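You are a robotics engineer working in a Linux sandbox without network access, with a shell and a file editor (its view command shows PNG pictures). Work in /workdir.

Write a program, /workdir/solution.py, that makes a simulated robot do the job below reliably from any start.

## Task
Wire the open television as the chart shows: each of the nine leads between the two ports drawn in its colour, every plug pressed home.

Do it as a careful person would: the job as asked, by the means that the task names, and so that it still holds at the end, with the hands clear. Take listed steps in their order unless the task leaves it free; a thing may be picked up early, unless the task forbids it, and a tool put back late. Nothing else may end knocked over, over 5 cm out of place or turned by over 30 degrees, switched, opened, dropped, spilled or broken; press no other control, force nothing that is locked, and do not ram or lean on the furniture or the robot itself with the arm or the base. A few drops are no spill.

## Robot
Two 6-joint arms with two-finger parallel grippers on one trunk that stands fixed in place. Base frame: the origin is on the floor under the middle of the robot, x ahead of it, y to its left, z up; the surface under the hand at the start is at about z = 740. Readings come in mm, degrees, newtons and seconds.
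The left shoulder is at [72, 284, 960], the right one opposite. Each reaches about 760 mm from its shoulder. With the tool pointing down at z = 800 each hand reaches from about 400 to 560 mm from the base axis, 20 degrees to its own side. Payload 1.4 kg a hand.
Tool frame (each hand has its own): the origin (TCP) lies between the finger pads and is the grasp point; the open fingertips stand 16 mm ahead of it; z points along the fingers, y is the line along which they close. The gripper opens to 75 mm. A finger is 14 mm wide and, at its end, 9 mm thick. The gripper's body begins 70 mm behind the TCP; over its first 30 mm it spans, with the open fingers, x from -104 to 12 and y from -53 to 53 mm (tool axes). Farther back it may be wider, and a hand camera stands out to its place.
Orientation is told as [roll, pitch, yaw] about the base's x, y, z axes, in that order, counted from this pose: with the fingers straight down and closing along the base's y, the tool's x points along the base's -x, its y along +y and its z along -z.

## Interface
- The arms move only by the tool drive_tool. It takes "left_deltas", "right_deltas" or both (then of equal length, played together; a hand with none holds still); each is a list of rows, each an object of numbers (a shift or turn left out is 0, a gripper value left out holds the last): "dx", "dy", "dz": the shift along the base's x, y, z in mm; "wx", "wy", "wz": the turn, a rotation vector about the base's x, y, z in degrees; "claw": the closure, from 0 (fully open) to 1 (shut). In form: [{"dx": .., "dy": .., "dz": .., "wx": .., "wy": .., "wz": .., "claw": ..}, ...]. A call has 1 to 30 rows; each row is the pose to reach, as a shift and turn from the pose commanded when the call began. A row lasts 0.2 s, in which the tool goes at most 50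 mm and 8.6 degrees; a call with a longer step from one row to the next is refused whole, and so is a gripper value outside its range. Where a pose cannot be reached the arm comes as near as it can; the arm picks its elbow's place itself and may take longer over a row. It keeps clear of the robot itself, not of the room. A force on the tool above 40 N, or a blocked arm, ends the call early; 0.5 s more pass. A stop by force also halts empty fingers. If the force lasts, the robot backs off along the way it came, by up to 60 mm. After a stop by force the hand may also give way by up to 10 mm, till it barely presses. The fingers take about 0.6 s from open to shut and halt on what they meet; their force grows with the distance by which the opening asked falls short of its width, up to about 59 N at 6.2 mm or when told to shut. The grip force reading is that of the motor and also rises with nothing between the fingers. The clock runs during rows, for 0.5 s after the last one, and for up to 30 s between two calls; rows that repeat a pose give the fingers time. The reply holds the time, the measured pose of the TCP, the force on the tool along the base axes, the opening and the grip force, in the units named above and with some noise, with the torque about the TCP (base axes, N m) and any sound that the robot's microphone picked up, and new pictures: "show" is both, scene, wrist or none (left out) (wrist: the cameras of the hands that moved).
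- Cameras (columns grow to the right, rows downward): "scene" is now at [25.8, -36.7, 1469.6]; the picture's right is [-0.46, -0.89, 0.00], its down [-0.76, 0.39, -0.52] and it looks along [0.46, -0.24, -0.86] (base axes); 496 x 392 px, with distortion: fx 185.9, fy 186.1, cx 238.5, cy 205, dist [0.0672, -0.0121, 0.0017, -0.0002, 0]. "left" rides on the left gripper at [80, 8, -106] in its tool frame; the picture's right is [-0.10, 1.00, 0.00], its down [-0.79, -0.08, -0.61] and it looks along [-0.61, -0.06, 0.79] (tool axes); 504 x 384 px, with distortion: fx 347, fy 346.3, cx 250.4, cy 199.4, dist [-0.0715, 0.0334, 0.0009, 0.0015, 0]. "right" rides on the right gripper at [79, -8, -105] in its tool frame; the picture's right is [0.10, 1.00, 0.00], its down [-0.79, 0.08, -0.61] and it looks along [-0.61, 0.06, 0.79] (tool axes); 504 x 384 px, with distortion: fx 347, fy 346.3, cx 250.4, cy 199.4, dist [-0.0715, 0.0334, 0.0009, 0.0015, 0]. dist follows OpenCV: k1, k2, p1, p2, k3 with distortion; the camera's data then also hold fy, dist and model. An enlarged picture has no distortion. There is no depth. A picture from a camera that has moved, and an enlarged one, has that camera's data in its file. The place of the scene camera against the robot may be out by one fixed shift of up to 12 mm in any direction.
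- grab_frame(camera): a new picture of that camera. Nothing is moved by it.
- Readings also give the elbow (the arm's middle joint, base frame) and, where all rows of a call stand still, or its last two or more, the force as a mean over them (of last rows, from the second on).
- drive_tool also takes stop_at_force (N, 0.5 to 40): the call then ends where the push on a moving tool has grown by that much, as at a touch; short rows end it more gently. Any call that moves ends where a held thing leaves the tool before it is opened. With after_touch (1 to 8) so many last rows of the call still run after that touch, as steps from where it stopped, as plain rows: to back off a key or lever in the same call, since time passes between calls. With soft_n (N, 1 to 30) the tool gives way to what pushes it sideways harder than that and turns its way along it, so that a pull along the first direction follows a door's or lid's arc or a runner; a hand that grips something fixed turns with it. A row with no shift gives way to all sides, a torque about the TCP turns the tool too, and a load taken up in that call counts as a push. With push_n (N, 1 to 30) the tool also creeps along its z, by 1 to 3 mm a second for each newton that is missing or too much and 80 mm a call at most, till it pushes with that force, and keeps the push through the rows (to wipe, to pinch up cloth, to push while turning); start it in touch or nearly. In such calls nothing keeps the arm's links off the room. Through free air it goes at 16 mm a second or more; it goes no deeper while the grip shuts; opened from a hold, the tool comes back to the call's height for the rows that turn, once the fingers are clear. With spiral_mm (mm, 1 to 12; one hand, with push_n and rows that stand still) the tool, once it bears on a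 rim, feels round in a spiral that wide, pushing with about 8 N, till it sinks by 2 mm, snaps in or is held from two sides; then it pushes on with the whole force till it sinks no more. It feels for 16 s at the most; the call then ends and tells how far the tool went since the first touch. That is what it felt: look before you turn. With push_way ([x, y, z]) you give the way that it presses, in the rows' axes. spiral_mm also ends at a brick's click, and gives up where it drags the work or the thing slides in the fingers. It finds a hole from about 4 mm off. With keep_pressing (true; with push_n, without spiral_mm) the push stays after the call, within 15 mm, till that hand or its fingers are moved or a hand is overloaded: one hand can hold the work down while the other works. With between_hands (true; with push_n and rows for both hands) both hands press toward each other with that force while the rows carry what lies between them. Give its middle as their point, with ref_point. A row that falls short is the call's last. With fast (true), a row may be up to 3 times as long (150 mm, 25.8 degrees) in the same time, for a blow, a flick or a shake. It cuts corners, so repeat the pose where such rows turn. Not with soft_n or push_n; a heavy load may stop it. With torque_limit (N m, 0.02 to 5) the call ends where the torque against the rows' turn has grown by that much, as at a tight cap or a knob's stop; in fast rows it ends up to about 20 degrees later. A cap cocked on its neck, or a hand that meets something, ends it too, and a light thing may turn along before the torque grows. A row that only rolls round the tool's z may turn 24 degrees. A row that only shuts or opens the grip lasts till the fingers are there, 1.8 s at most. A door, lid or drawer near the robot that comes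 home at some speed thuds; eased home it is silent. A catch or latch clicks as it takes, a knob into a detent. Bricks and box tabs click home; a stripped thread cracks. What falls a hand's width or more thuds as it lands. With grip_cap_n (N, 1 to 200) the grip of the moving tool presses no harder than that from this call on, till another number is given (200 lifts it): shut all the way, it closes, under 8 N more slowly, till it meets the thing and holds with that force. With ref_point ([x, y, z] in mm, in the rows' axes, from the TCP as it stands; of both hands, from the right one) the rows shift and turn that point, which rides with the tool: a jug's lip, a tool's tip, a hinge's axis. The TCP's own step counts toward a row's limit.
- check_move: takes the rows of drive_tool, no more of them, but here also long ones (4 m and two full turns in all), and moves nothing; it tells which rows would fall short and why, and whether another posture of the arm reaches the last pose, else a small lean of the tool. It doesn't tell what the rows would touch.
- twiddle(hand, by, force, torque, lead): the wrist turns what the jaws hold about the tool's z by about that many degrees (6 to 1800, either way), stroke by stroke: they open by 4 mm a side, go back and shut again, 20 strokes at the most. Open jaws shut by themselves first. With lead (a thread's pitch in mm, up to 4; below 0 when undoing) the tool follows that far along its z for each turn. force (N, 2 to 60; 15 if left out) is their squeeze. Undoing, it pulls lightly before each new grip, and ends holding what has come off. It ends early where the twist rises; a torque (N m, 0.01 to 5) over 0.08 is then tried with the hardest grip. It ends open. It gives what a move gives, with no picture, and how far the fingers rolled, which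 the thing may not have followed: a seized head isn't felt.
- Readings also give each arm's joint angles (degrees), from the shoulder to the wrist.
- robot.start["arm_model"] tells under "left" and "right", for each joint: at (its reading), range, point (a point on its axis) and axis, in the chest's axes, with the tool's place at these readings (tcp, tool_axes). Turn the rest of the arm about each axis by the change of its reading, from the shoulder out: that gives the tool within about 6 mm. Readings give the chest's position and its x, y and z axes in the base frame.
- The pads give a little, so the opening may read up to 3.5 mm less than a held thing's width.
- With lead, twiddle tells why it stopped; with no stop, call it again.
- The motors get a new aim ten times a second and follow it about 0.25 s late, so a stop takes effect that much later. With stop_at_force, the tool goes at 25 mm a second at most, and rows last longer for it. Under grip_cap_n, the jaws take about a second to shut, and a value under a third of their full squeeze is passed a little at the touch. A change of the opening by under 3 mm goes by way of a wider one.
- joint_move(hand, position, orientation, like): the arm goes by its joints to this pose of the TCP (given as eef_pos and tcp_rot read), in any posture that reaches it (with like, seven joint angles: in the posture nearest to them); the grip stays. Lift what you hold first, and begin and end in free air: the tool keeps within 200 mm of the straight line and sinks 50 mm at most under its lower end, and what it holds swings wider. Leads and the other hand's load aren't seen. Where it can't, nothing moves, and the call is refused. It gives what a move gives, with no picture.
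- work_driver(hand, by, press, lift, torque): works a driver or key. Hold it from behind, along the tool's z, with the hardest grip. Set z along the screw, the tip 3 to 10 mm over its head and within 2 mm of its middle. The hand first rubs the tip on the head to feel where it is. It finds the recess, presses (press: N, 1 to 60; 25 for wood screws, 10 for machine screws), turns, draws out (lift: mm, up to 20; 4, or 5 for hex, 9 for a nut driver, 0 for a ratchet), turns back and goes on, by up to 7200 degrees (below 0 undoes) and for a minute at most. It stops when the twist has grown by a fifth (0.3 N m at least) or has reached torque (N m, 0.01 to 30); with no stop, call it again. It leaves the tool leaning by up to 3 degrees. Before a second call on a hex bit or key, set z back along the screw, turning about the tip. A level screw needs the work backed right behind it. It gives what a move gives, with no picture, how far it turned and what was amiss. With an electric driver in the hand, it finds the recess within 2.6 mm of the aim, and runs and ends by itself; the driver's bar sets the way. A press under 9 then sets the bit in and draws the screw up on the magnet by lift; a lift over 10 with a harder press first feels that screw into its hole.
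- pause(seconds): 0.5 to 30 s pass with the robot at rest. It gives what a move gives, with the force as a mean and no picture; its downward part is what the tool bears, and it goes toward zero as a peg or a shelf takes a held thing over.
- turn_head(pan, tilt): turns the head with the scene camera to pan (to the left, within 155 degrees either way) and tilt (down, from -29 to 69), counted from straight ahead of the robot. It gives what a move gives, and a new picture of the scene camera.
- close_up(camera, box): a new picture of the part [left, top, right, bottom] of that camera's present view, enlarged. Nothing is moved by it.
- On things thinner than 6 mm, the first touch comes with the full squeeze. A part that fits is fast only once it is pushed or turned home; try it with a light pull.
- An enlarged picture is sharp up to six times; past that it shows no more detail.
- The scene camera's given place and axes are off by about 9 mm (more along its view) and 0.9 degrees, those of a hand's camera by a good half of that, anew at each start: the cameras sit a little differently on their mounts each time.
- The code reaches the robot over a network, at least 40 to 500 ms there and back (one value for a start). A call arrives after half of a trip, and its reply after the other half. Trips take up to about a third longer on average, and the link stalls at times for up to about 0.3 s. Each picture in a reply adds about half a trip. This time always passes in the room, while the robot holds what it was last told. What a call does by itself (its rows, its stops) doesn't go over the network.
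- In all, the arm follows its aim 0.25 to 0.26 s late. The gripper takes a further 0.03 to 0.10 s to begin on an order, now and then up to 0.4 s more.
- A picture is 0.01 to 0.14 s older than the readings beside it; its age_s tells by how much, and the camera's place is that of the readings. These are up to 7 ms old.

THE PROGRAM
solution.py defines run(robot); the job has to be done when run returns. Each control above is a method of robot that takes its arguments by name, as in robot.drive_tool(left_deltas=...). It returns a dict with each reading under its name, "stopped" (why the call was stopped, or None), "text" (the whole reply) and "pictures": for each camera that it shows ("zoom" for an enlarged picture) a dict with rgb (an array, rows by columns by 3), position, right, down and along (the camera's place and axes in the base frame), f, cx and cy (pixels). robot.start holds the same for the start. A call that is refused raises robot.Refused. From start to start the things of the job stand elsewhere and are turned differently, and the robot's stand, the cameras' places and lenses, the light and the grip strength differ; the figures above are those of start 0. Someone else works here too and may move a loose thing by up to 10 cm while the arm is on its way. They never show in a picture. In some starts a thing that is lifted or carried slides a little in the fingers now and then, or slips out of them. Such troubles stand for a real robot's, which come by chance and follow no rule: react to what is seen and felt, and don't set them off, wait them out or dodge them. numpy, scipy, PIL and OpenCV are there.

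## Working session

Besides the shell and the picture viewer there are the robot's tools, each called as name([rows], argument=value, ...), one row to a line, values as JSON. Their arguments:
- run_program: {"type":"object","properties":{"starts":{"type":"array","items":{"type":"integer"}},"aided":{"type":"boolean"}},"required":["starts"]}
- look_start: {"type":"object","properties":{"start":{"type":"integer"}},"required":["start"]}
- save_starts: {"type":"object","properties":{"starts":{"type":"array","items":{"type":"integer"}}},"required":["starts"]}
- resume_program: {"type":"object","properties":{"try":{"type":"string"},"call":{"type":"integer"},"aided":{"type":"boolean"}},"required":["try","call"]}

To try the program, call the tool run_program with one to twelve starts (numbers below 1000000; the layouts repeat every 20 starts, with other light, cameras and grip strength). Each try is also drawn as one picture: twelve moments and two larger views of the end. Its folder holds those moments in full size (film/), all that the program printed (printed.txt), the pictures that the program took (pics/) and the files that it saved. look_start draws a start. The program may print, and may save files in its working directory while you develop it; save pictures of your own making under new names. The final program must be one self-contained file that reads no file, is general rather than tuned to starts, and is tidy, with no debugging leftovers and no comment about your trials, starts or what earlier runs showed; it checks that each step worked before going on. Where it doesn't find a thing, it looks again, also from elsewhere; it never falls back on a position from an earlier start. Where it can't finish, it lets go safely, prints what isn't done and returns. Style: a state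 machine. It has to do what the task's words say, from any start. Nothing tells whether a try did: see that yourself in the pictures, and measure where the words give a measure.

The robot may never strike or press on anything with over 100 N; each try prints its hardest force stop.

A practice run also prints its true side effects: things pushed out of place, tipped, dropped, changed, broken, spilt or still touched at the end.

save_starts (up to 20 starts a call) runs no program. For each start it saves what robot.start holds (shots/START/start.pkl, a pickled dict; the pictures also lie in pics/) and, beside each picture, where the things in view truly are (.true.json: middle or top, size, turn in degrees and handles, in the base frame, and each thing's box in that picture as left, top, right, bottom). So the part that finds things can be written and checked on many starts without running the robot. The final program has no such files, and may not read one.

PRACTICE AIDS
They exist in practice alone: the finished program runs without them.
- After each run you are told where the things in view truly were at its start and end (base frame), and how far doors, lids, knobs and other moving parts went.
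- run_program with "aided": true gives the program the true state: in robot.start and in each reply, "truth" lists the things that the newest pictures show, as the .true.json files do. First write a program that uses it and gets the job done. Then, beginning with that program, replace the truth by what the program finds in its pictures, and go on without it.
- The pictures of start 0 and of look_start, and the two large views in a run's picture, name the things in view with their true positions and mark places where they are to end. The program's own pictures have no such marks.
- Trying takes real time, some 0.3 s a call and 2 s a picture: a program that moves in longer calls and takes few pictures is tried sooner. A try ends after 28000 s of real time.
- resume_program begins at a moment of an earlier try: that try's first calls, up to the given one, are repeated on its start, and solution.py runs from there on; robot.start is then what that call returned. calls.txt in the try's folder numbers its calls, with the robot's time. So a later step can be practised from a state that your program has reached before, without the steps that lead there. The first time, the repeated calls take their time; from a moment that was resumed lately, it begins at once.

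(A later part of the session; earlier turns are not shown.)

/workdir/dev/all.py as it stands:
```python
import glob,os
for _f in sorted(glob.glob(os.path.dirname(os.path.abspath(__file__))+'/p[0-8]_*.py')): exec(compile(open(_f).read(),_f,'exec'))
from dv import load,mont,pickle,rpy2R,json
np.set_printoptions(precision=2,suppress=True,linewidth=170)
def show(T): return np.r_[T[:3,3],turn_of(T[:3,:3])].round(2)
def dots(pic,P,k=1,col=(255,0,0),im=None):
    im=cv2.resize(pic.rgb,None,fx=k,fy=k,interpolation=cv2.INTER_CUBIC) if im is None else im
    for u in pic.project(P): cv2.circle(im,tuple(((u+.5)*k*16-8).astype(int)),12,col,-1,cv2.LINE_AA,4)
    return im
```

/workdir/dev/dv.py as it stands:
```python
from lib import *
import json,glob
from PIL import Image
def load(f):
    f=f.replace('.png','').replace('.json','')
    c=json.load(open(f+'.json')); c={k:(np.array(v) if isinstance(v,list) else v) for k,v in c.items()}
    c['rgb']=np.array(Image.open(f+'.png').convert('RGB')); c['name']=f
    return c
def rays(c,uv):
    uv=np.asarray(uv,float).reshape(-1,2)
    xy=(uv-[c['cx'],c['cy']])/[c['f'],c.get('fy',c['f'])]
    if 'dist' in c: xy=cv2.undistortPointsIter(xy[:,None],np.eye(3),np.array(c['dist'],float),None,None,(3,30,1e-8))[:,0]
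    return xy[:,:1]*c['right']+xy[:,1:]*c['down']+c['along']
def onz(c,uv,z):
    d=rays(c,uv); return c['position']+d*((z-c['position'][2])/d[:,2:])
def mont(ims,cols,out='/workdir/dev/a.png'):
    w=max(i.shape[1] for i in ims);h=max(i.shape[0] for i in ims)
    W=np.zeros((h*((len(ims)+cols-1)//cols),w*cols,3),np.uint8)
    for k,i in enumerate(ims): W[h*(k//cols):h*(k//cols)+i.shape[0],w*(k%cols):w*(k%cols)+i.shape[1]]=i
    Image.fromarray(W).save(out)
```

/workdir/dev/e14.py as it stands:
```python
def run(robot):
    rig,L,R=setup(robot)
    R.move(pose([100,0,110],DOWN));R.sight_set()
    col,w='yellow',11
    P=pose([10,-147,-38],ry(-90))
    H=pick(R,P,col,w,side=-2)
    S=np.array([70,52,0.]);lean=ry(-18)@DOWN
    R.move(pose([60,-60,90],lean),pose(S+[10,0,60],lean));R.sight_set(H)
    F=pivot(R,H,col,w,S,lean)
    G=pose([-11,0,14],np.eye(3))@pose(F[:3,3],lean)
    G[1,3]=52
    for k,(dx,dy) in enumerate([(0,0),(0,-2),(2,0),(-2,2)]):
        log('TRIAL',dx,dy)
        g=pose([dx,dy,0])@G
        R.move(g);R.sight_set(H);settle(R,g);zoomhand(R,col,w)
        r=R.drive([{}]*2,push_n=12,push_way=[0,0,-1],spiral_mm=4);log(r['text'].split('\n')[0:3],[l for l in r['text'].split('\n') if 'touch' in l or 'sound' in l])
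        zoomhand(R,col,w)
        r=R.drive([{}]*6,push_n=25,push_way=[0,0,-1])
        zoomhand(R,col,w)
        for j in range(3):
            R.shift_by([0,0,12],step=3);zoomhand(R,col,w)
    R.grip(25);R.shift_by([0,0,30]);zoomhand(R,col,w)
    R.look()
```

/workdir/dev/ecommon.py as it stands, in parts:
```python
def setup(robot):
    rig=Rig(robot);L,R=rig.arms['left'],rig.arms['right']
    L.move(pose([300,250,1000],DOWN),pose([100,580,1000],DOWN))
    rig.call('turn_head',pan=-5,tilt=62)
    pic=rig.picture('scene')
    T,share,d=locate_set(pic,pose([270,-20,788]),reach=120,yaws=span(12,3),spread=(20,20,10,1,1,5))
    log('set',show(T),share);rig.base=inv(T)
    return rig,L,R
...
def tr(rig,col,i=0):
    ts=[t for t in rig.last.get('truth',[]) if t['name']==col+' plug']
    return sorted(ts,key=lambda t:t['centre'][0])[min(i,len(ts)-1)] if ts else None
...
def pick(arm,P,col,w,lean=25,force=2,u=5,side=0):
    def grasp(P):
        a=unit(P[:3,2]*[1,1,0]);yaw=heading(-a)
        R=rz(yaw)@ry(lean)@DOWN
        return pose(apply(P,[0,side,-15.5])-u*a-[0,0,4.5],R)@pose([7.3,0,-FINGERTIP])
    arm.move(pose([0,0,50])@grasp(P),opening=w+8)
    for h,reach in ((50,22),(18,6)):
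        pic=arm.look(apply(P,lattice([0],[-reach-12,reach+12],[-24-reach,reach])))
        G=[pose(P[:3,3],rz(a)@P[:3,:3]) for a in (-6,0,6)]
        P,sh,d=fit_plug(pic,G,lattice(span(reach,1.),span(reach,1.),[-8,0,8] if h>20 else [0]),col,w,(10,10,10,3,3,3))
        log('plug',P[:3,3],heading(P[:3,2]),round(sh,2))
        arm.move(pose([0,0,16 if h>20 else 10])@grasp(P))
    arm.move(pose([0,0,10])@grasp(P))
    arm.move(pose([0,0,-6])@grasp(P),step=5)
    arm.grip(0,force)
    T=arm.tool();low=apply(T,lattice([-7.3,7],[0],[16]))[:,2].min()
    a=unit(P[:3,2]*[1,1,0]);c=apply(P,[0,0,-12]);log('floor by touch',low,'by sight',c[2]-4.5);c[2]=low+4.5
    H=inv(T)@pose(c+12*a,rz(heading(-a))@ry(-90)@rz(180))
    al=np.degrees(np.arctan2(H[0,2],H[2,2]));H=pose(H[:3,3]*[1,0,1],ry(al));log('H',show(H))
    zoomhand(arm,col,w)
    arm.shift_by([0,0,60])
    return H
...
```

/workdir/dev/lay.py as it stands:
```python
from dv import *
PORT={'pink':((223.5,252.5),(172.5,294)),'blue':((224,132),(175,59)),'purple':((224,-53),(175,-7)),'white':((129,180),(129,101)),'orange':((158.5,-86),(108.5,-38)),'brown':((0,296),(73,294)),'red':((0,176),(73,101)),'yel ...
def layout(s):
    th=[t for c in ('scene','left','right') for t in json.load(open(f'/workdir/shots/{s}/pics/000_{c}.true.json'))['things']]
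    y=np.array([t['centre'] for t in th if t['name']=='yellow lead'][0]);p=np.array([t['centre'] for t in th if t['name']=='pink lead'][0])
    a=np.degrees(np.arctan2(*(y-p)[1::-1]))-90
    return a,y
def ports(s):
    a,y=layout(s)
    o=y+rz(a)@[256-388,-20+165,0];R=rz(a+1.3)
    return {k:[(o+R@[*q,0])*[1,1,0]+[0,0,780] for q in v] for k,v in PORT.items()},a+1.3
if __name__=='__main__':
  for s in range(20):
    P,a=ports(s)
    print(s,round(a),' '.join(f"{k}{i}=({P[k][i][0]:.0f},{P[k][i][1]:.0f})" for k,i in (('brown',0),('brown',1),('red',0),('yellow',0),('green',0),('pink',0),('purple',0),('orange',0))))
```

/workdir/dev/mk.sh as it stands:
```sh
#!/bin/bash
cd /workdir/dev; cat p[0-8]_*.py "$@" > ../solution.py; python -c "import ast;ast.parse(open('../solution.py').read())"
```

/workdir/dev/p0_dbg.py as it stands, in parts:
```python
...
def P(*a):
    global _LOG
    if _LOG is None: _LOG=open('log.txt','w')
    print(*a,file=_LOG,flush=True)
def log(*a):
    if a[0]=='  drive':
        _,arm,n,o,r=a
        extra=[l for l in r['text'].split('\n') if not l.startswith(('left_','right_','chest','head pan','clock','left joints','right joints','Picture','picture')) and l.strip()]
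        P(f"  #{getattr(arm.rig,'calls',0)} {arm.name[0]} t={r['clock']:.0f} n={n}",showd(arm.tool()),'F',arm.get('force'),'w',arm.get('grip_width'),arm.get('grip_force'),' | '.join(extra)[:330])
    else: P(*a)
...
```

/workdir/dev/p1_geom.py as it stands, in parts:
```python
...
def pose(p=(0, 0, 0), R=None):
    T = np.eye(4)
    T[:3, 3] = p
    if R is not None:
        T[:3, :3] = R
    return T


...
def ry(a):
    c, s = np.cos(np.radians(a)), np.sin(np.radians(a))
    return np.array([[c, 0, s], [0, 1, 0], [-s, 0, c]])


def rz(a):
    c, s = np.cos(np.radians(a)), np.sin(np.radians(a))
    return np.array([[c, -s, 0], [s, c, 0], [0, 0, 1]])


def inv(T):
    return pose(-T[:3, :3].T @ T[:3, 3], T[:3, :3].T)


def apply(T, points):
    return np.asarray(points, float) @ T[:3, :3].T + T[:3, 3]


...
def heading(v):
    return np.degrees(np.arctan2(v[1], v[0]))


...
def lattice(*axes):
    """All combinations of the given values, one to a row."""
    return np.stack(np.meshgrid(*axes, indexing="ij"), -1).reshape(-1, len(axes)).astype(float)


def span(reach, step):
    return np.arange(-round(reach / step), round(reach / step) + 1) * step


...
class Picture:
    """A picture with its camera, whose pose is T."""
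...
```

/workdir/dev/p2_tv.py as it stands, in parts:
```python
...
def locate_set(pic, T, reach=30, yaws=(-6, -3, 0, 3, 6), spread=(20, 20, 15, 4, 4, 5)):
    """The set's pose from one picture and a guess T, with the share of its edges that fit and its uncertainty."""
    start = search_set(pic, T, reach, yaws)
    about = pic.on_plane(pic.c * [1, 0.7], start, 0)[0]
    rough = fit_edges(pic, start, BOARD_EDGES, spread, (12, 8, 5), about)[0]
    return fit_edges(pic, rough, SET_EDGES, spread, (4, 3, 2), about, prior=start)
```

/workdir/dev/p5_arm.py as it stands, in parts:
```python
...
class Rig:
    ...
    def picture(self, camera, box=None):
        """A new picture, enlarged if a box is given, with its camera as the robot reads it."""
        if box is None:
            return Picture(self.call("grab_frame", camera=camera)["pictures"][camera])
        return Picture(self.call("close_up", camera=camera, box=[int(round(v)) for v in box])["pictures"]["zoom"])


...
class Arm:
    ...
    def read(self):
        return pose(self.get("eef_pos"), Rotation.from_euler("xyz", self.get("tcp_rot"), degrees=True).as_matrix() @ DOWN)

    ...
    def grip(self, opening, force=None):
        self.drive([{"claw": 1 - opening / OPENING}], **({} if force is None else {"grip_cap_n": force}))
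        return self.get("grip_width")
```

```bash
cd /workdir/dev; cat > t.py <<'E'
from all import *
import lay
from lay import layout
exec(open('p1_geom.py').read())
for s in range(20):
    st=pickle.load(open(f'/workdir/shots/{s}/start.pkl','rb'))
    a,y=layout(s)
    o=y+rz(a)@[252-388,-19+165,0];o[2]=789
    G=pose(o,rz(a))
    out=[]
    for c in ('left','right'):
        pic=Picture(st['pictures'][c])
        T,sh,d=locate_set(pic,G,reach=80,yaws=span(15,3))
        out.append((round(sh,2),show(inv(G)@T).round(0)))
    print(s,round(a),*out)
E
python t.py
```

```text
0 0 (0.87, array([ 14., -14.,  -1.,  -1.,  -2.,   4.])) (0.83, array([ -2., -14., -24.,  -2.,   2.,   2.]))
1 45 (0.83, array([ 66.,  30., -11.,   2.,  -2.,   3.])) (0.0, array([-124.,  -25.,    0.,    0.,    0.,  -15.]))
2 -4 (0.82, array([32., 43.,  5., -1.,  2., 10.])) (0.89, array([65., 31.,  1., -0., -2.,  7.]))
3 4 (0.82, array([28., 52., -7., -2.,  1., -5.])) (0.18, array([-14., -76.,  -9.,  -2.,   2.,   3.]))
4 -2 (0.87, array([10., 28., -2.,  0.,  2.,  2.])) (0.88, array([18., 13.,  4.,  0., -0.,  4.]))
5 -3 (0.81, array([ 4., 18.,  7., -3.,  0., 10.])) (0.12, array([ 14., -73.,  -3.,   0.,  -3., -10.]))
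6 45 (0.91, array([ 68.,   8., -12.,  -1.,  -3.,  -0.])) (0.0, array([-124.,  -25.,    0.,    0.,    0.,  -15.]))
7 -1 (0.82, array([30., -2.,  9., -1., -2.,  8.])) (0.29, array([ 40., -69., -11.,  -2.,  -2.,  -5.]))
8 47 (0.85, array([40., 25.,  2., -1.,  2., -3.])) (0.0, array([-124.,  -25.,    0.,    0.,    0.,  -15.]))
9 0 (0.85, array([  6., -16.,   1.,  -2.,  -3.,  -1.])) (0.29, array([ 79., -66.,  -0.,  -1.,   3.,   1.]))
10 45 (0.96, array([23., 48.,  3.,  4.,  1.,  6.])) (0.0, array([-124.,  -25.,    0.,    0.,    0.,  -15.]))
11 -7 (0.76, array([28., 17., -7., -1., -1., 10.])) (0.84, array([12., 21., -4.,  0.,  4.,  6.]))
12 -3 (0.79, array([17., -6.,  4., -2., -1.,  3.])) (0.19, array([ 76., -72.,  -3.,  -1.,  -1.,   5.]))
13 0 (0.83, array([ 4., 47.,  1.,  2.,  1., -9.])) (0.94, array([ 1., 15., -8., -1., -1., -6.]))
14 1 (0.85, array([63., 35.,  1., -2., -2.,  2.])) (0.14, array([ 59., -67.,  -3.,  -2.,   0.,  -4.]))
15 51 (0.87, array([ 86.,  20., -12.,   2.,   1.,  -4.])) (0.0, array([-124.,  -25.,    0.,    0.,    0.,  -15.]))
16 42 (0.12, array([-53., -82., -11.,   6.,  -1.,   4.])) (0.0, array([-124.,  -25.,    0.,    0.,    0.,  -15.]))
17 3 (0.81, array([58., 27.,  2.,  1.,  0.,  4.])) (0.22, array([ 76., -55., -13.,  -3.,   0.,  -2.]))
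18 -4 (0.84, array([22., 13., -2., -2., -2.,  9.])) (0.89, array([26., 14.,  2.,  0., -2., 10.]))
19 0 (0.9, array([34., 36., 10.,  4.,  3.,  2.])) (0.21, array([ 22., -67.,  -4.,  -1.,  -1.,   5.]))
```

```bash
cd /workdir/dev; cat > t.py <<'E'
from all import *
import lay
from lay import layout
exec(open('p1_geom.py').read())
L={}
for s in range(20):
    st=pickle.load(open(f'/workdir/shots/{s}/start.pkl','rb'))
    a,y=layout(s)
    o=y+rz(a)@[252-388,-19+165,0];o[2]=789
    G=pose(o,rz(a))@pose([40,20,0])
    best=None
    for c in ('left','right','scene'):
        pic=Picture(st['pictures'][c])
        T,sh,d=locate_set(pic,G,reach=70,yaws=span(15,3))
        if best is None or sh>best[0]: best=sh,T,c
    T=best[1];h=heading(T[:3,0]);c=apply(T,[100,100,0]);T=pose([c[0],c[1],789],rz(h))@pose([-100,-100,0]);L[s]=(T,pose(y,rz(a)))
    print(s,round(best[0],2),best[2],round(h),' '.join('(%.0f,%.0f)'%tuple(apply(T,[x,y,0])[:2]) for x,y in ((0,286),(70,284),(0,170),(-4,80),(0,0),(215,244),(166,284),(215,-50),(152,-82))))
pickle.dump(L,open('layouts.pkl','wb'))
E
python t.py
```

```text
0 0.87 left 4 (243,252) (313,256) (252,137) (255,47) (266,-33) (461,227) (409,263) (484,-66) (424,-103)
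1 0.83 left 48 (32,452) (81,503) (118,374) (181,311) (243,260) (208,583) (145,574) (425,385) (406,317)
2 0.89 right 3 (318,249) (388,251) (324,133) (324,43) (333,-36) (535,218) (484,256) (550,-75) (489,-110)
3 0.82 left -1 (265,310) (335,307) (262,194) (257,104) (259,24) (479,264) (431,305) (473,-30) (410,-60)
4 0.88 right 2 (225,233) (295,233) (229,117) (229,27) (236,-53) (441,199) (391,237) (453,-95) (391,-129)
5 0.81 left 7 (249,279) (319,286) (263,164) (271,74) (285,-5) (468,264) (414,298) (504,-28) (446,-67)
6 0.91 left 44 (-1,530) (51,577) (80,447) (140,380) (199,325) (182,650) (119,644) (388,440) (365,373)
7 0.82 left 7 (208,215) (278,222) (222,100) (229,10) (243,-69) (427,200) (373,233) (463,-92) (404,-132)
8 0.85 left 44 (63,474) (115,522) (144,391) (204,324) (263,270) (246,594) (183,589) (452,384) (429,317)
9 0.85 left -1 (214,251) (284,248) (212,135) (206,45) (208,-35) (428,205) (380,246) (422,-89) (359,-120)
10 0.96 left 51 (23,396) (69,449) (113,323) (181,263) (245,216) (191,537) (129,524) (420,351) (405,282)
11 0.84 right -1 (304,241) (374,238) (302,125) (296,35) (298,-45) (518,195) (470,236) (512,-99) (448,-130)
12 0.79 left 0 (284,309) (354,307) (283,193) (279,103) (282,23) (499,266) (450,306) (497,-28) (434,-59)
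13 0.94 right -6 (237,279) (306,269) (224,163) (210,74) (205,-6) (446,213) (402,258) (413,-79) (347,-104)
14 0.85 right 4 (218,297) (288,300) (227,181) (230,91) (240,12) (435,272) (383,308) (458,-21) (398,-58)
15 0.87 left 47 (86,487) (135,537) (171,408) (234,344) (295,293) (263,616) (200,607) (478,416) (459,348)
16 0.98 left 39 (-4,500) (52,543) (69,410) (123,338) (176,278) (190,603) (127,603) (375,375) (346,310)
17 0.81 left 7 (213,284) (283,290) (228,169) (235,79) (248,0) (432,268) (378,302) (468,-23) (409,-63)
18 0.89 right 6 (219,321) (289,327) (231,206) (236,116) (248,37) (437,302) (384,336) (467,9) (408,-29)
19 0.9 left 2 (225,353) (295,353) (229,237) (229,147) (236,67) (442,319) (391,357) (452,25) (391,-9)
```

```bash
cd /workdir/dev; python - <<'E'
from all import *
ims=[]
for s in (1,6,8,10,15,16):
    st=pickle.load(open(f'/workdir/shots/{s}/start.pkl','rb'))
    print(s,st['left_eef_pos'],st['right_eef_pos'],st['head pan, tilt'])
    ims+= [st['pictures']['scene']['rgb'],st['pictures']['left']['rgb']]
mont(ims,4)
E
```

```text
1 [303.7, 299.1, 1026.8] [306.1, -301.4, 1026.5] [23.6, 52.2]
6 [253.2, 341.0, 1015.3] [315.1, -352.2, 968.3] [30.5, 58.0]
8 [290.0, 269.4, 1004.4] [302.3, -387.9, 965.2] [28.3, 47.4]
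10 [331.2, 270.1, 967.8] [305.5, -301.5, 968.0] [24.8, 61.2]
15 [293.2, 264.1, 967.5] [304.4, -384.7, 964.5] [41.2, 58.7]
16 [300.5, 251.7, 968.3] [298.9, -398.7, 966.5] [22.7, 46.6]
```

View /workdir/dev/a.png

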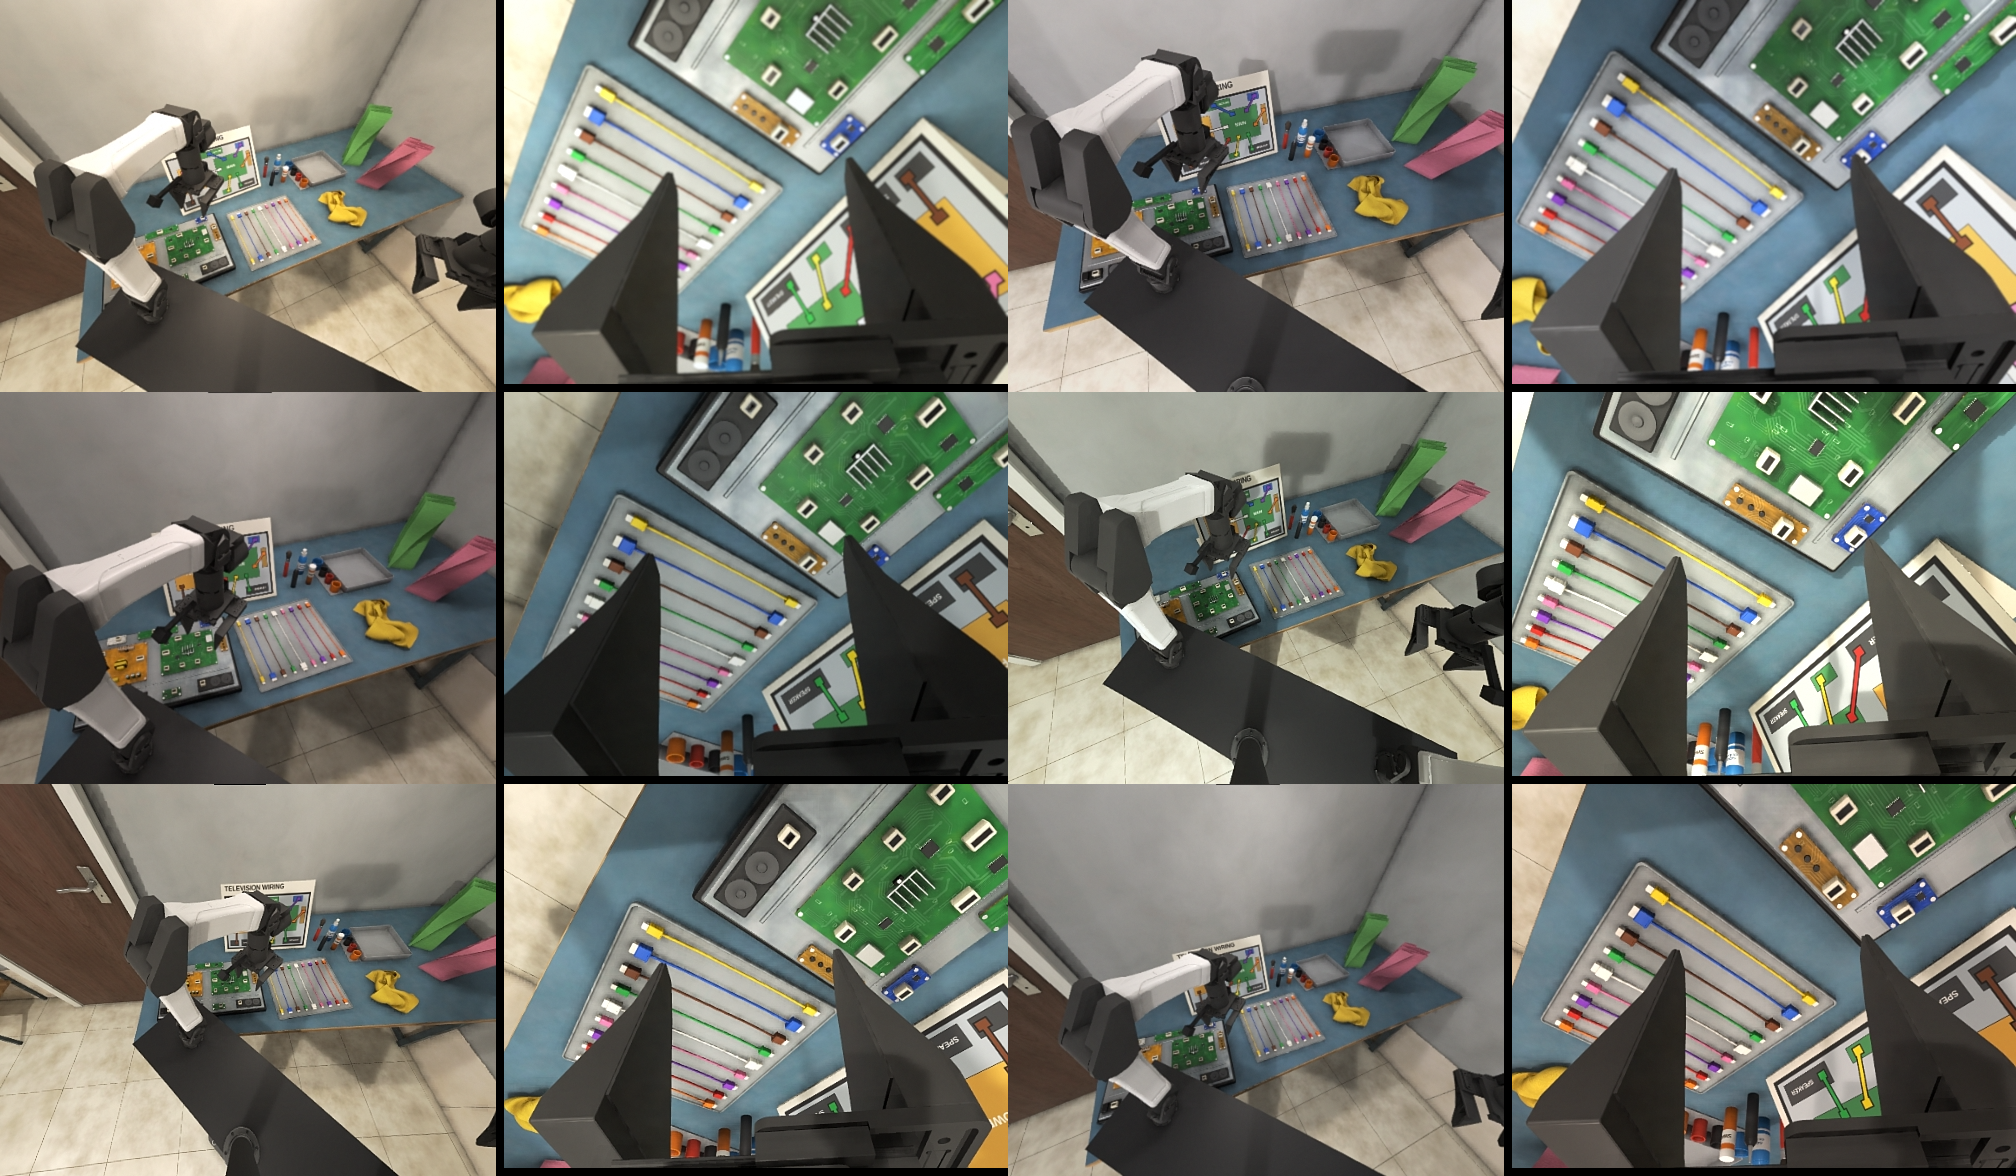

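```bash
cd /workdir/dev; cat >> ecommon.py <<'E'
def true_plug(rig,col,i=0):
    t=tr(rig,col,i);a=rz(t['yaw'])@[0,-1 if i==0 else 1,0]
    return rig.base@pose(np.array(t['centre'])+12*a,rz(heading(-a))@ry(-90))
E
python - <<'E'
s=open('e14.py').read()
s=s.replace("P=pose([10,-147,-38],ry(-90))","P=P0;P[2,3]=-39;log('P',show(P))").replace("rig,L,R=setup(robot)","rig,L,R=setup(robot);P0=true_plug(rig,'yellow')")
open('e14.py','w').write(s)
s=open('ecommon.py').read()
s=s.replace("for h,reach in ((50,22),(18,6)):","for h,reach in ((50,30),(18,6)):").replace("lattice(span(reach,1.),span(reach,1.),","lattice(span(reach,1.5),span(reach,1.5),")
s=s.replace("    arm.grip(0,force)\n","    assert arm.grip(0,force)>5\n")
open('ecommon.py','w').write(s)
E
./mk.sh ecommon.py e14.py
```

```text
(no output)
```

run_program(starts=[11], aided=true)

```text
start 11: the program ran to its end; ended at 158 s after 117 calls; force stops 0; side effects: none; picture: runs/021_start11/film.png
truly, at the start (base frame, mm): yellow lead middle [401.0, -225.0, 746.0]; yellow plug middle [289.0, -212.0, 748.0], turned -97.0 degrees; yellow plug middle [513.0, -239.0, 748.0], turned -97.0 degrees; blue lead middle [397.0, -260.0, 746.0]; blue plug middle [284.0, -246.0, 748.0], turned -97.0 degrees; blue plug middle [509.0, -274.0, 748.0], turned -97.0 degrees; brown lead middle [392.0, -295.0, 746.0]; brown plug middle [280.0, -281.0, 748.0], turned -97.0 degrees; brown plug middle [505.0, -308.0, 748.0], turned -97.0 degrees; green lead middle [388.0, -329.0, 746.0]; green plug middle [276.0, -316.0, 748.0], turned -97.0 degrees; green plug middle [500.0, -343.0, 748.0], turned -97.0 degrees; white lead middle [384.0, -364.0, 746.0]; white plug middle [272.0, -351.0, 748.0], turned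 -97.0 degrees; white plug middle [496.0, -378.0, 748.0], turned -97.0 degrees; pink lead middle [380.0, -399.0, 746.0]
truly, at the end (base frame, mm): yellow lead middle [431.0, -57.0, 785.0]; yellow plug middle [404.0, 34.0, 785.0], turned -109.0 degrees; yellow plug middle [431.0, -166.0, 765.0], turned -150.0 degrees; blue lead middle [396.0, -261.0, 746.0]; blue plug middle [284.0, -247.0, 748.0], turned -97.0 degrees; blue plug middle [509.0, -274.0, 748.0], turned -97.0 degrees; brown lead middle [392.0, -295.0, 746.0]; brown plug middle [280.0, -282.0, 748.0], turned -97.0 degrees; brown plug middle [505.0, -309.0, 748.0], turned -97.0 degrees; green lead middle [388.0, -330.0, 746.0]; green plug middle [276.0, -317.0, 748.0], turned -97.0 degrees; green plug middle [501.0, -344.0, 748.0], turned -97.0 degrees; white lead middle [384.0, -365.0, 746.0]; white plug middle [496.0, -378.0, 748.0], turned -97.0 degrees; pink lead middle [380.0, -400.0, 746.0]; pink plug middle [492.0, -413.0, 748.0], turned -97.0 degrees
```

```bash
cd /workdir; cut -c1-330 runs/021_start11/log.txt | grep -v "^\['clock" | sed -e 's/, (\[[0-9., -]*\], [0-9.-]*, [0-9]*)\]//' | head -120
```

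```text
  #1 l t=5 n=17 [  98.4  579.1 1002.6    0.4    0.4   -0.1] F [-0.7 -4.1 -2.1] w 74.9 0.2 
set [308.3 -38.7 796.2   0.4  -0.    0.1] 0.6855113726781716
  #4 r t=11 n=9 [ 98.6  -0.  111.5   0.4   0.3  -0.1] F [-6.6 -5.3 -2.2] w 75.1 0.1 
sight [-3.8 13.6 -6.3 -1.4 -2.3 -1.8] 0.97 [0.1 0.1 0.2 0.1 0.2 0.1]
P [ -31.6 -172.1  -39.    -5.9  -89.9   -5.3]
  #6 r t=14 n=7 [  -7.9 -175.8   24.2    1.5   24.    -7. ] F [ 3.1 -0.1 -0.8] w 19.3 0.0 
plug [ -28.5 -158.   -35.8] 174.04653583783997 0.79
  #8 r t=16 n=1 [ -12.6 -166.5   -8.5    0.9   26.    -5.8] F [-0.7  0.1  0.5] w 19.3 0.0 
plug [ -27.7 -157.8  -34.4] 173.65044492955124 0.89
  #10 r t=18 n=1 [  -6.3 -161.6  -11.5    1.3   24.5   -6.1] F [ 0.5  0.7 -0.5] w 19.3 0.0 
  #11 r t=19 n=1 [  -7.2 -162.1  -13.     1.2   24.9   -6.2] F [-1.7 -0.5  0.3] w 19.3 0.0 
  #12 r t=21 n=4 [  -6.1 -161.   -18.5    1.4   25.1   -6.3] F [-0.2 -0.6  5.3] w 19.3 0.1 
  #13 r t=22 n=1 [  -6.4 -159.1  -18.4    2.    25.5   -6.4] F [1.4 0.  4.8] w 10.6 3.1 
floor by touch -36.01435954400471 by sight -39.53251827659073
H [13.7 -0.  21.   0.  64.4  0. ]
   zoom 14 [([289.0, -209.0, 748.0], -97.0, 90)
  #15 r t=24 n=2 [  -8.5 -158.6   28.7    2.    25.2   -6.5] F [ 1.6 -0.2 -1.4] w 10.6 3.5 
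  #16 r t=27 n=9 [ 81.4  49.5  63.5  -0.3 -17.9   0.1] F [-3.8 -4.6 -0.9] w 10.6 3.3 
sight [ 0.6  1.  -2.1  0.2  0.3 -0. ] 0.91 [0.2 0.1 0.2 0.1 0.1 0.1]
  #18 r t=28 n=1 [ 88.5  56.3  35.7   0.1 -18.4  -0.1] F [ 1.8  1.5 -0.3] w 10.6 2.9 
sight [ 1.2  1.7 -1.  -0.1  0.  -0.3] 0.87 [0.2 0.1 0.2 0.1 0.1 0.1]
   zoom 20 [([394.0, 10.0, 806.0], -91.0, 47)]
  #21 r t=31 n=1 [ 91.9  52.8  22.3  -0.1 -18.2   0. ] F [1.3 0.8 0.6] w 10.6 2.8 
  #22 r t=32 n=3 [ 89.5  51.3  16.1   0.  -18.2   0.1] F [0.3 0.5 3.1] w 10.7 2.7 
  #23 r t=34 n=5 [ 87.8  52.3  16.    0.8 -18.9  -0.1] F [4.6 2.7 1.4] w 10.7 2.8 
   zoom 24 [([397.0, 2.0, 786.0], -90.0, 49)]
  #25 r t=36 n=3 [ 86.3  51.7  15.9   1.  -19.2  -0.3] F [2.6 1.2 1.2] w 10.7 3.2 
   zoom 26 [([395.0, 2.0, 786.0], -91.0, 48)]
  #27 r t=38 n=3 [ 80.8  51.5  15.8   0.9 -19.1  -0.2] F [2.9 0.8 1.2] w 10.7 2.8 
   zoom 28 [([390.0, 2.0, 786.0], -90.0, 48)]
  #29 r t=40 n=3 [ 80.4  51.8  15.8   0.7 -19.7  -0.5] F [2.7 0.9 1.1] w 10.7 3.1 
   zoom 30 [([390.0, 2.0, 786.0], -91.0, 48)]
  #31 r t=42 n=3 [ 79.6  51.6  15.7   1.  -20.5  -0.8] F [3.4 1.1 0.3] w 10.7 3.3 
   zoom 32 [([390.0, 2.0, 786.0], -91.0, 47)]
  #33 r t=44 n=3 [ 78.2  51.8  16.2   1.  -21.   -1. ] F [3.5 1.1 0.2] w 10.7 3.1 
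   zoom 34 [([389.0, 1.0, 787.0], -91.0, 43)]
  #35 r t=46 n=3 [ 75.5  52.   17.1   1.  -21.2  -1. ] F [3.9 2.5 0.4] w 10.7 3.4 
   zoom 36 [([388.0, 2.0, 788.0], -91.0, 35)]
  #37 r t=48 n=3 [ 71.1  52.3  18.5   0.9 -21.2  -0.9] F [3.1 1.5 1.6] w 10.7 3.3 
   zoom 38 [([386.0, 2.0, 789.0], -91.0, 22)]
  #39 r t=50 n=3 [ 68.4  52.6  18.6   0.9 -21.3  -1. ] F [3.2 0.9 0.3] w 10.7 3.1 
   zoom 40 [([385.0, 2.0, 789.0], -90.0, 13)]
  #41 r t=51 n=2 [ 63.7  52.5  18.2   0.8 -21.3  -1.1] F [ 4.   1.6 -1.1] w 10.7 3.4 
sight [-2.7 -2.   0.6  0.3 -0.2  0.4] 0.84 [0.2 0.2 0.2 0.1 0.1 0.1]
flush [ 66.4  50.4  18.6   0.6 -21.5  -1.6]
  #43 r t=53 n=1 [ 68.   49.5  18.5   0.4 -20.6  -1.2] F [-2.6 -2.9  1.2] w 10.7 3.3 
  #44 r t=55 n=1 [ 67.1  50.2  18.7   0.4 -20.7  -1. ] F [ 0.7 -0.6  0.3] w 9.7 54.0 
   zoom 45 [([384.0, 2.0, 789.0], -90.0, 5)
  #46 r t=56 n=1 [ 59.   44.1  31.9  -1.1 -18.6  -0.7] F [ 0.  -0.1 -2.7] w 9.7 53.7 
   zoom 47 [([373.0, -5.0, 800.0], -89.0, 2)
TRIAL 0 0
  #48 r t=58 n=1 [ 54.8  51.3  35.1   0.4 -17.2  -0. ] F [-1.1  0.3 -0.6] w 9.7 52.9 
sight [ 1.5  0.7  0.5 -0.2  0.1 -0.2] 0.87 [0.2 0.1 0.2 0.1 0.1 0.1]
  #50 r t=60 n=1 [ 53.5  52.5  34.2   0.1 -17.6   0.2] F [-3.3 -3.4  0.7] w 9.7 53.8 
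  #51 r t=60 n=1 [ 55.7  52.6  34.9  -0.1 -18.2   0.1] F [-2.  -3.4 -0.1] w 9.7 53.3 
  #52 r t=62 n=1 [ 56.8  53.7  34.2   0.2 -18.4   0. ] F [-0.8 -0.8  1.9] w 9.7 53.4 
  #53 r t=63 n=1 [ 56.5  53.   33.2   0.2 -18.2   0. ] F [ 1.2 -0.1  0.8] w 9.7 53.8 
   zoom 54 [([373.0, 5.0, 804.0], -89.0, 2)
  #55 r t=68 n=2 [ 56.3  51.3  21.9   0.3 -18.8   0.3] F [ 0.3  0.3 -1.7] w 9.7 53.5 the right tool went since the first touch: [0.1, -0.9, -5.8] | heard: snap | stopped in row 2 (right hand): it sank and bears again, or is held from two sides; the commanded pose is now the measured one
   zoom 56 [([373.0, 4.0, 793.0], -88.0, 4)
  #57 r t=71 n=6 [ 56.5  51.1  20.2   0.4 -18.9   0.5] F [-1.9 -1.2 16.6] w 9.7 53.8 
   zoom 58 [([373.0, 4.0, 792.0], -88.0, 4)
  #59 r t=73 n=4 [ 56.4  51.1  20.9   0.5 -19.    0.5] F [-1.2  0.1  9.4] w 9.7 53.5 
   zoom 60 [([373.0, 4.0, 792.0], -88.0, 4)
  #61 r t=75 n=4 [ 56.4  51.1  21.4   0.5 -19.    0.5] F [ 0.2 -0.5  4.6] w 9.7 53.2 
   zoom 62 [([373.0, 4.0, 792.0], -88.0, 4)
  #63 r t=77 n=4 [ 56.1  51.4  21.8   0.5 -18.9   0.4] F [-1.3 -0.8 -2.2] w 9.7 53.2 
   zoom 64 [([373.0, 4.0, 793.0], -88.0, 4)
TRIAL 0 -2
  #65 r t=79 n=1 [ 57.   50.5  28.2   0.  -18.2  -0. ] F [-0.1 -0.7 -2.4] w 9.7 53.3 
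sight [ 0.8  0.5 -0.1 -0.1  0.  -0.1] 0.86 [0.2 0.1 0.2 0.1 0.1 0.1]
  #67 r t=80 n=1 [ 53.1  47.9  35.   -0.5 -17.5  -0.1] F [ 1.   0.7 -1.9] w 9.7 53.5 heard: pop
  #68 r t=82 n=1 [ 55.6  50.1  36.9   0.  -17.8  -0. ] F [ 0.8  2.7 -1.2] w 9.7 53.6 
  #69 r t=83 n=1 [ 56.   52.3  33.9   0.4 -18.5   0.1] F [ 3.   2.8 -0.4] w 9.7 53.8 
  #70 r t=84 n=1 [ 54.3  50.3  31.7  -0.  -17.9   0.2] F [-4.8 -4.5 -0.1] w 9.7 53.8 
   zoom 71 [([372.0, 2.0, 803.0], -89.0, 3)
  #72 r t=89 n=2 [ 55.6  51.5  21.9   0.4 -18.2   0.2] F [ 2.   1.8 -0.5] w 9.7 53.3 the right tool went since the first touch: [0.3, 0.9, -5.4] | heard: snap | stopped in row 2 (right hand): it sank and bears again, or is held from two sides; the commanded pose is now the measured one
   zoom 73 [([373.0, 4.0, 793.0], -89.0, 4)
  #74 r t=92 n=6 [ 55.9  51.5  20.    0.4 -18.3   0.5] F [-2.4 -0.4 17. ] w 9.7 53.8 
   zoom 75 [([373.0, 4.0, 792.0], -88.0, 5)
  #76 r t=94 n=4 [ 56.1  51.3  20.5   0.4 -18.3   0.5] F [-2.1 -0.4 11.9] w 9.7 54.1 
   zoom 77 [([373.0, 4.0, 792.0], -88.0, 4)
  #78 r t=96 n=4 [ 55.8  51.5  21.    0.4 -18.3   0.6] F [-0.6 -1.1  4.8] w 9.7 53.8 
   zoom 79 [([373.0, 4.0, 792.0], -88.0, 4)
  #80 r t=99 n=4 [ 56.   51.3  21.7   0.4 -18.3   0.5] F [-0.9 -1.1 -1.4] w 9.7 53.8 
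   zoom 81 [([373.0, 4.0, 793.0], -88.0, 4)
TRIAL 2 0
  #82 r t=100 n=1 [ 56.2  51.   26.2  -0.2 -17.8  -0.2] F [-0.3 -1.5 -4.2] w 9.7 54.0 
sight [ 0.7  0.7 -0.3 -0.1  0.  -0.1] 0.85 [0.2 0.1 0.2 0.1 0.1 0.1]
  #84 r t=102 n=1 [ 57.6  52.9  37.    0.1 -18.   -0.1] F [-0.8 -1.5 -1. ] w 9.7 53.8 heard: pop
  #85 r t=103 n=1 [ 58.   52.   35.1   0.2 -18.   -0.2] F [-0.1  1.2  0.2] w 9.7 53.6 
  #86 r t=104 n=1 [ 57.7  51.9  33.6  -0.2 -17.9  -0. ] F [-3.8 -4.3 -0.7] w 9.7 53.4 
  #87 r t=105 n=1 [ 58.4  51.2  32.1  -0.  -18.2  -0.2] F [2.4 2.3 0.3] w 9.7 53.6 
   zoom 88 [([376.0, 3.0, 802.0], -89.0, 4)
  #89 r t=113 n=2 [ 63.9  53.6  20.5   2.3 -21.5  -0.7] F [ 0.1 -0.5  1.2] w 9.7 53.3 the right tool went since the first touch: [4.5, 1.1, -6.9] | stopped in row 2 (right hand): it sank and bears again, or is held from two sides; the commanded pose is now the measured one
   zoom 90 [([383.0, 6.0, 793.0], -89.0, 8)
  #91 r t=115 n=6 [ 67.4  56.4  14.7   3.1 -22.5  -0.5] F [-1.5 -0.9 14.2] w 9.7 53.9 
   zoom 92 [([387.0, 9.0, 789.0], -89.0, 9)
  #93 r t=118 n=4 [ 68.4  57.9  15.3   3.4 -22.8  -0.4] F [-1.4 -1.2  7. ] w 9.7 53.5 
   zoom 94 [([388.0, 10.0, 789.0], -89.0, 9)
  #95 r t=120 n=4 [ 68.9  58.1  15.9   3.5 -22.9  -0.5] F [ 0.4 -1.4  2.8] w 9.7 53.7 
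   zoom 96 [([388.0, 10.0, 789.0], -89.0, 10)
  #97 r t=122 n=4 [ 64.9  54.5  16.9   2.5 -22.   -0.4] F [ 0.   0.1 -1.8] w 9.7 53.6 
   zoom 98 [([384.0, 6.0, 789.0], -89.0, 8)
TRIAL -2 2
  #99 r t=123 n=1 [ 52.7  49.5  34.4  -0.8 -17.8  -0. ] F [-2.8 -3.7  0.3] w 9.7 53.6 
sight [-1.6 -1.6  0.3  0.1 -0.   0.2] 0.86 [0.2 0.2 0.2 0.1 0.1 0.1]
  #101 r t=125 n=1 [ 53.1  55.3  35.2   0.4 -17.7  -0.3] F [-1.8 -4.4  0.2] w 9.7 52.9 
  #102 r t=126 n=1 [ 52.7  54.3  32.8   0.  -17.6  -0.1] F [-1.2 -0.2 -0.2] w 9.7 53.6 
   zoom 103 [([369.0, 7.0, 803.0], -89.0, 4)
  #104 r t=145 n=2 [ 53.   55.   24.1   5.2 -24.3  -0.4] F [1.9 2.6 9. ] w 9.7 53.6 the right tool went since the first touch: [0.9, -0.8, -2.4]
   zoom 105 [([373.0, 9.0, 799.0], -89.0, 12)
  #106 r t=147 n=6 [ 53.9  55.4  22.2   5.1 -25.   -0.8] F [-3.6 -3.4 22.6] w 9.7 53.9 
   zoom 107 [([373.0, 10.0, 799.0], -89.0, 13)
  #108 r t=149 n=4 [ 54.7  56.1  22.9   5.3 -25.3  -0.9] F [-1.  -1.  14.4] w 9.7 53.2 
   zoom 109 [([374.0, 11.0, 799.0], -89.0, 13)
  #110 r t=152 n=4 [ 54.4  56.3  23.7   5.3 -25.3  -0.9] F [0.3 0.3 9. ] w 9.7 54.0 
   zoom 111 [([375.0, 11.0, 799.0], -89.0, 13)
  #112 r t=154 n=4 [ 51.9  53.6  23.8   4.7 -24.5  -0.9] F [ 1.1 -0.2  5.2] w 9.7 53.6 
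   zoom 113 [([372.0, 9.0, 799.0], -89.0, 12)
```

```bash
cd /workdir; ls runs/021_start11/pics/*.png | sed 's/.*\///' | tr '\n' ' '; python - <<'E'
import pickle,sys
sys.path.insert(0,'dev')
from all import *
D=pickle.load(open('runs/021_start11/data.pkl','rb'))
ims=[]
for d in D:
    if d['n'] in (47,54,56,58,71,88,90,103,105):
        im=d['rgb'].copy();cv2.putText(im,str(d['n']),(5,20),0,0.6,(255,0,0),2);ims.append(im)
mont(ims,3)
E
```

```text
000_left.png 000_right.png 000_scene.png 003_scene.png 004_scene.png 006_right.png 009_zoom.png 011_zoom.png 017_zoom.png 021_right.png 023_right.png 024_zoom.png 029_zoom.png 031_zoom.png 034_zoom.png 036_zoom.png 038_zoom.png 041_zoom.png 043_zoom.png 045_zoom.png 048_zoom.png 050_right.png 053_zoom.png 056_zoom.png 058_right.png 064_zoom.png 067_zoom.png 069_zoom.png 071_zoom.png 074_zoom.png 076_zoom.png 078_right.png 084_zoom.png 087_zoom.png 089_zoom.png 091_zoom.png 094_zoom.png 096_zoom.png 099_right.png 104_zoom.png 107_zoom.png 109_zoom.png 111_zoom.png 114_zoom.png 116_zoom.png 118_right.png 122_zoom.png 125_zoom.png 127_zoom.png 129_zoom.png 131_zoom.png 134_zoom.png 137_zoom.png 138_right.png 
```

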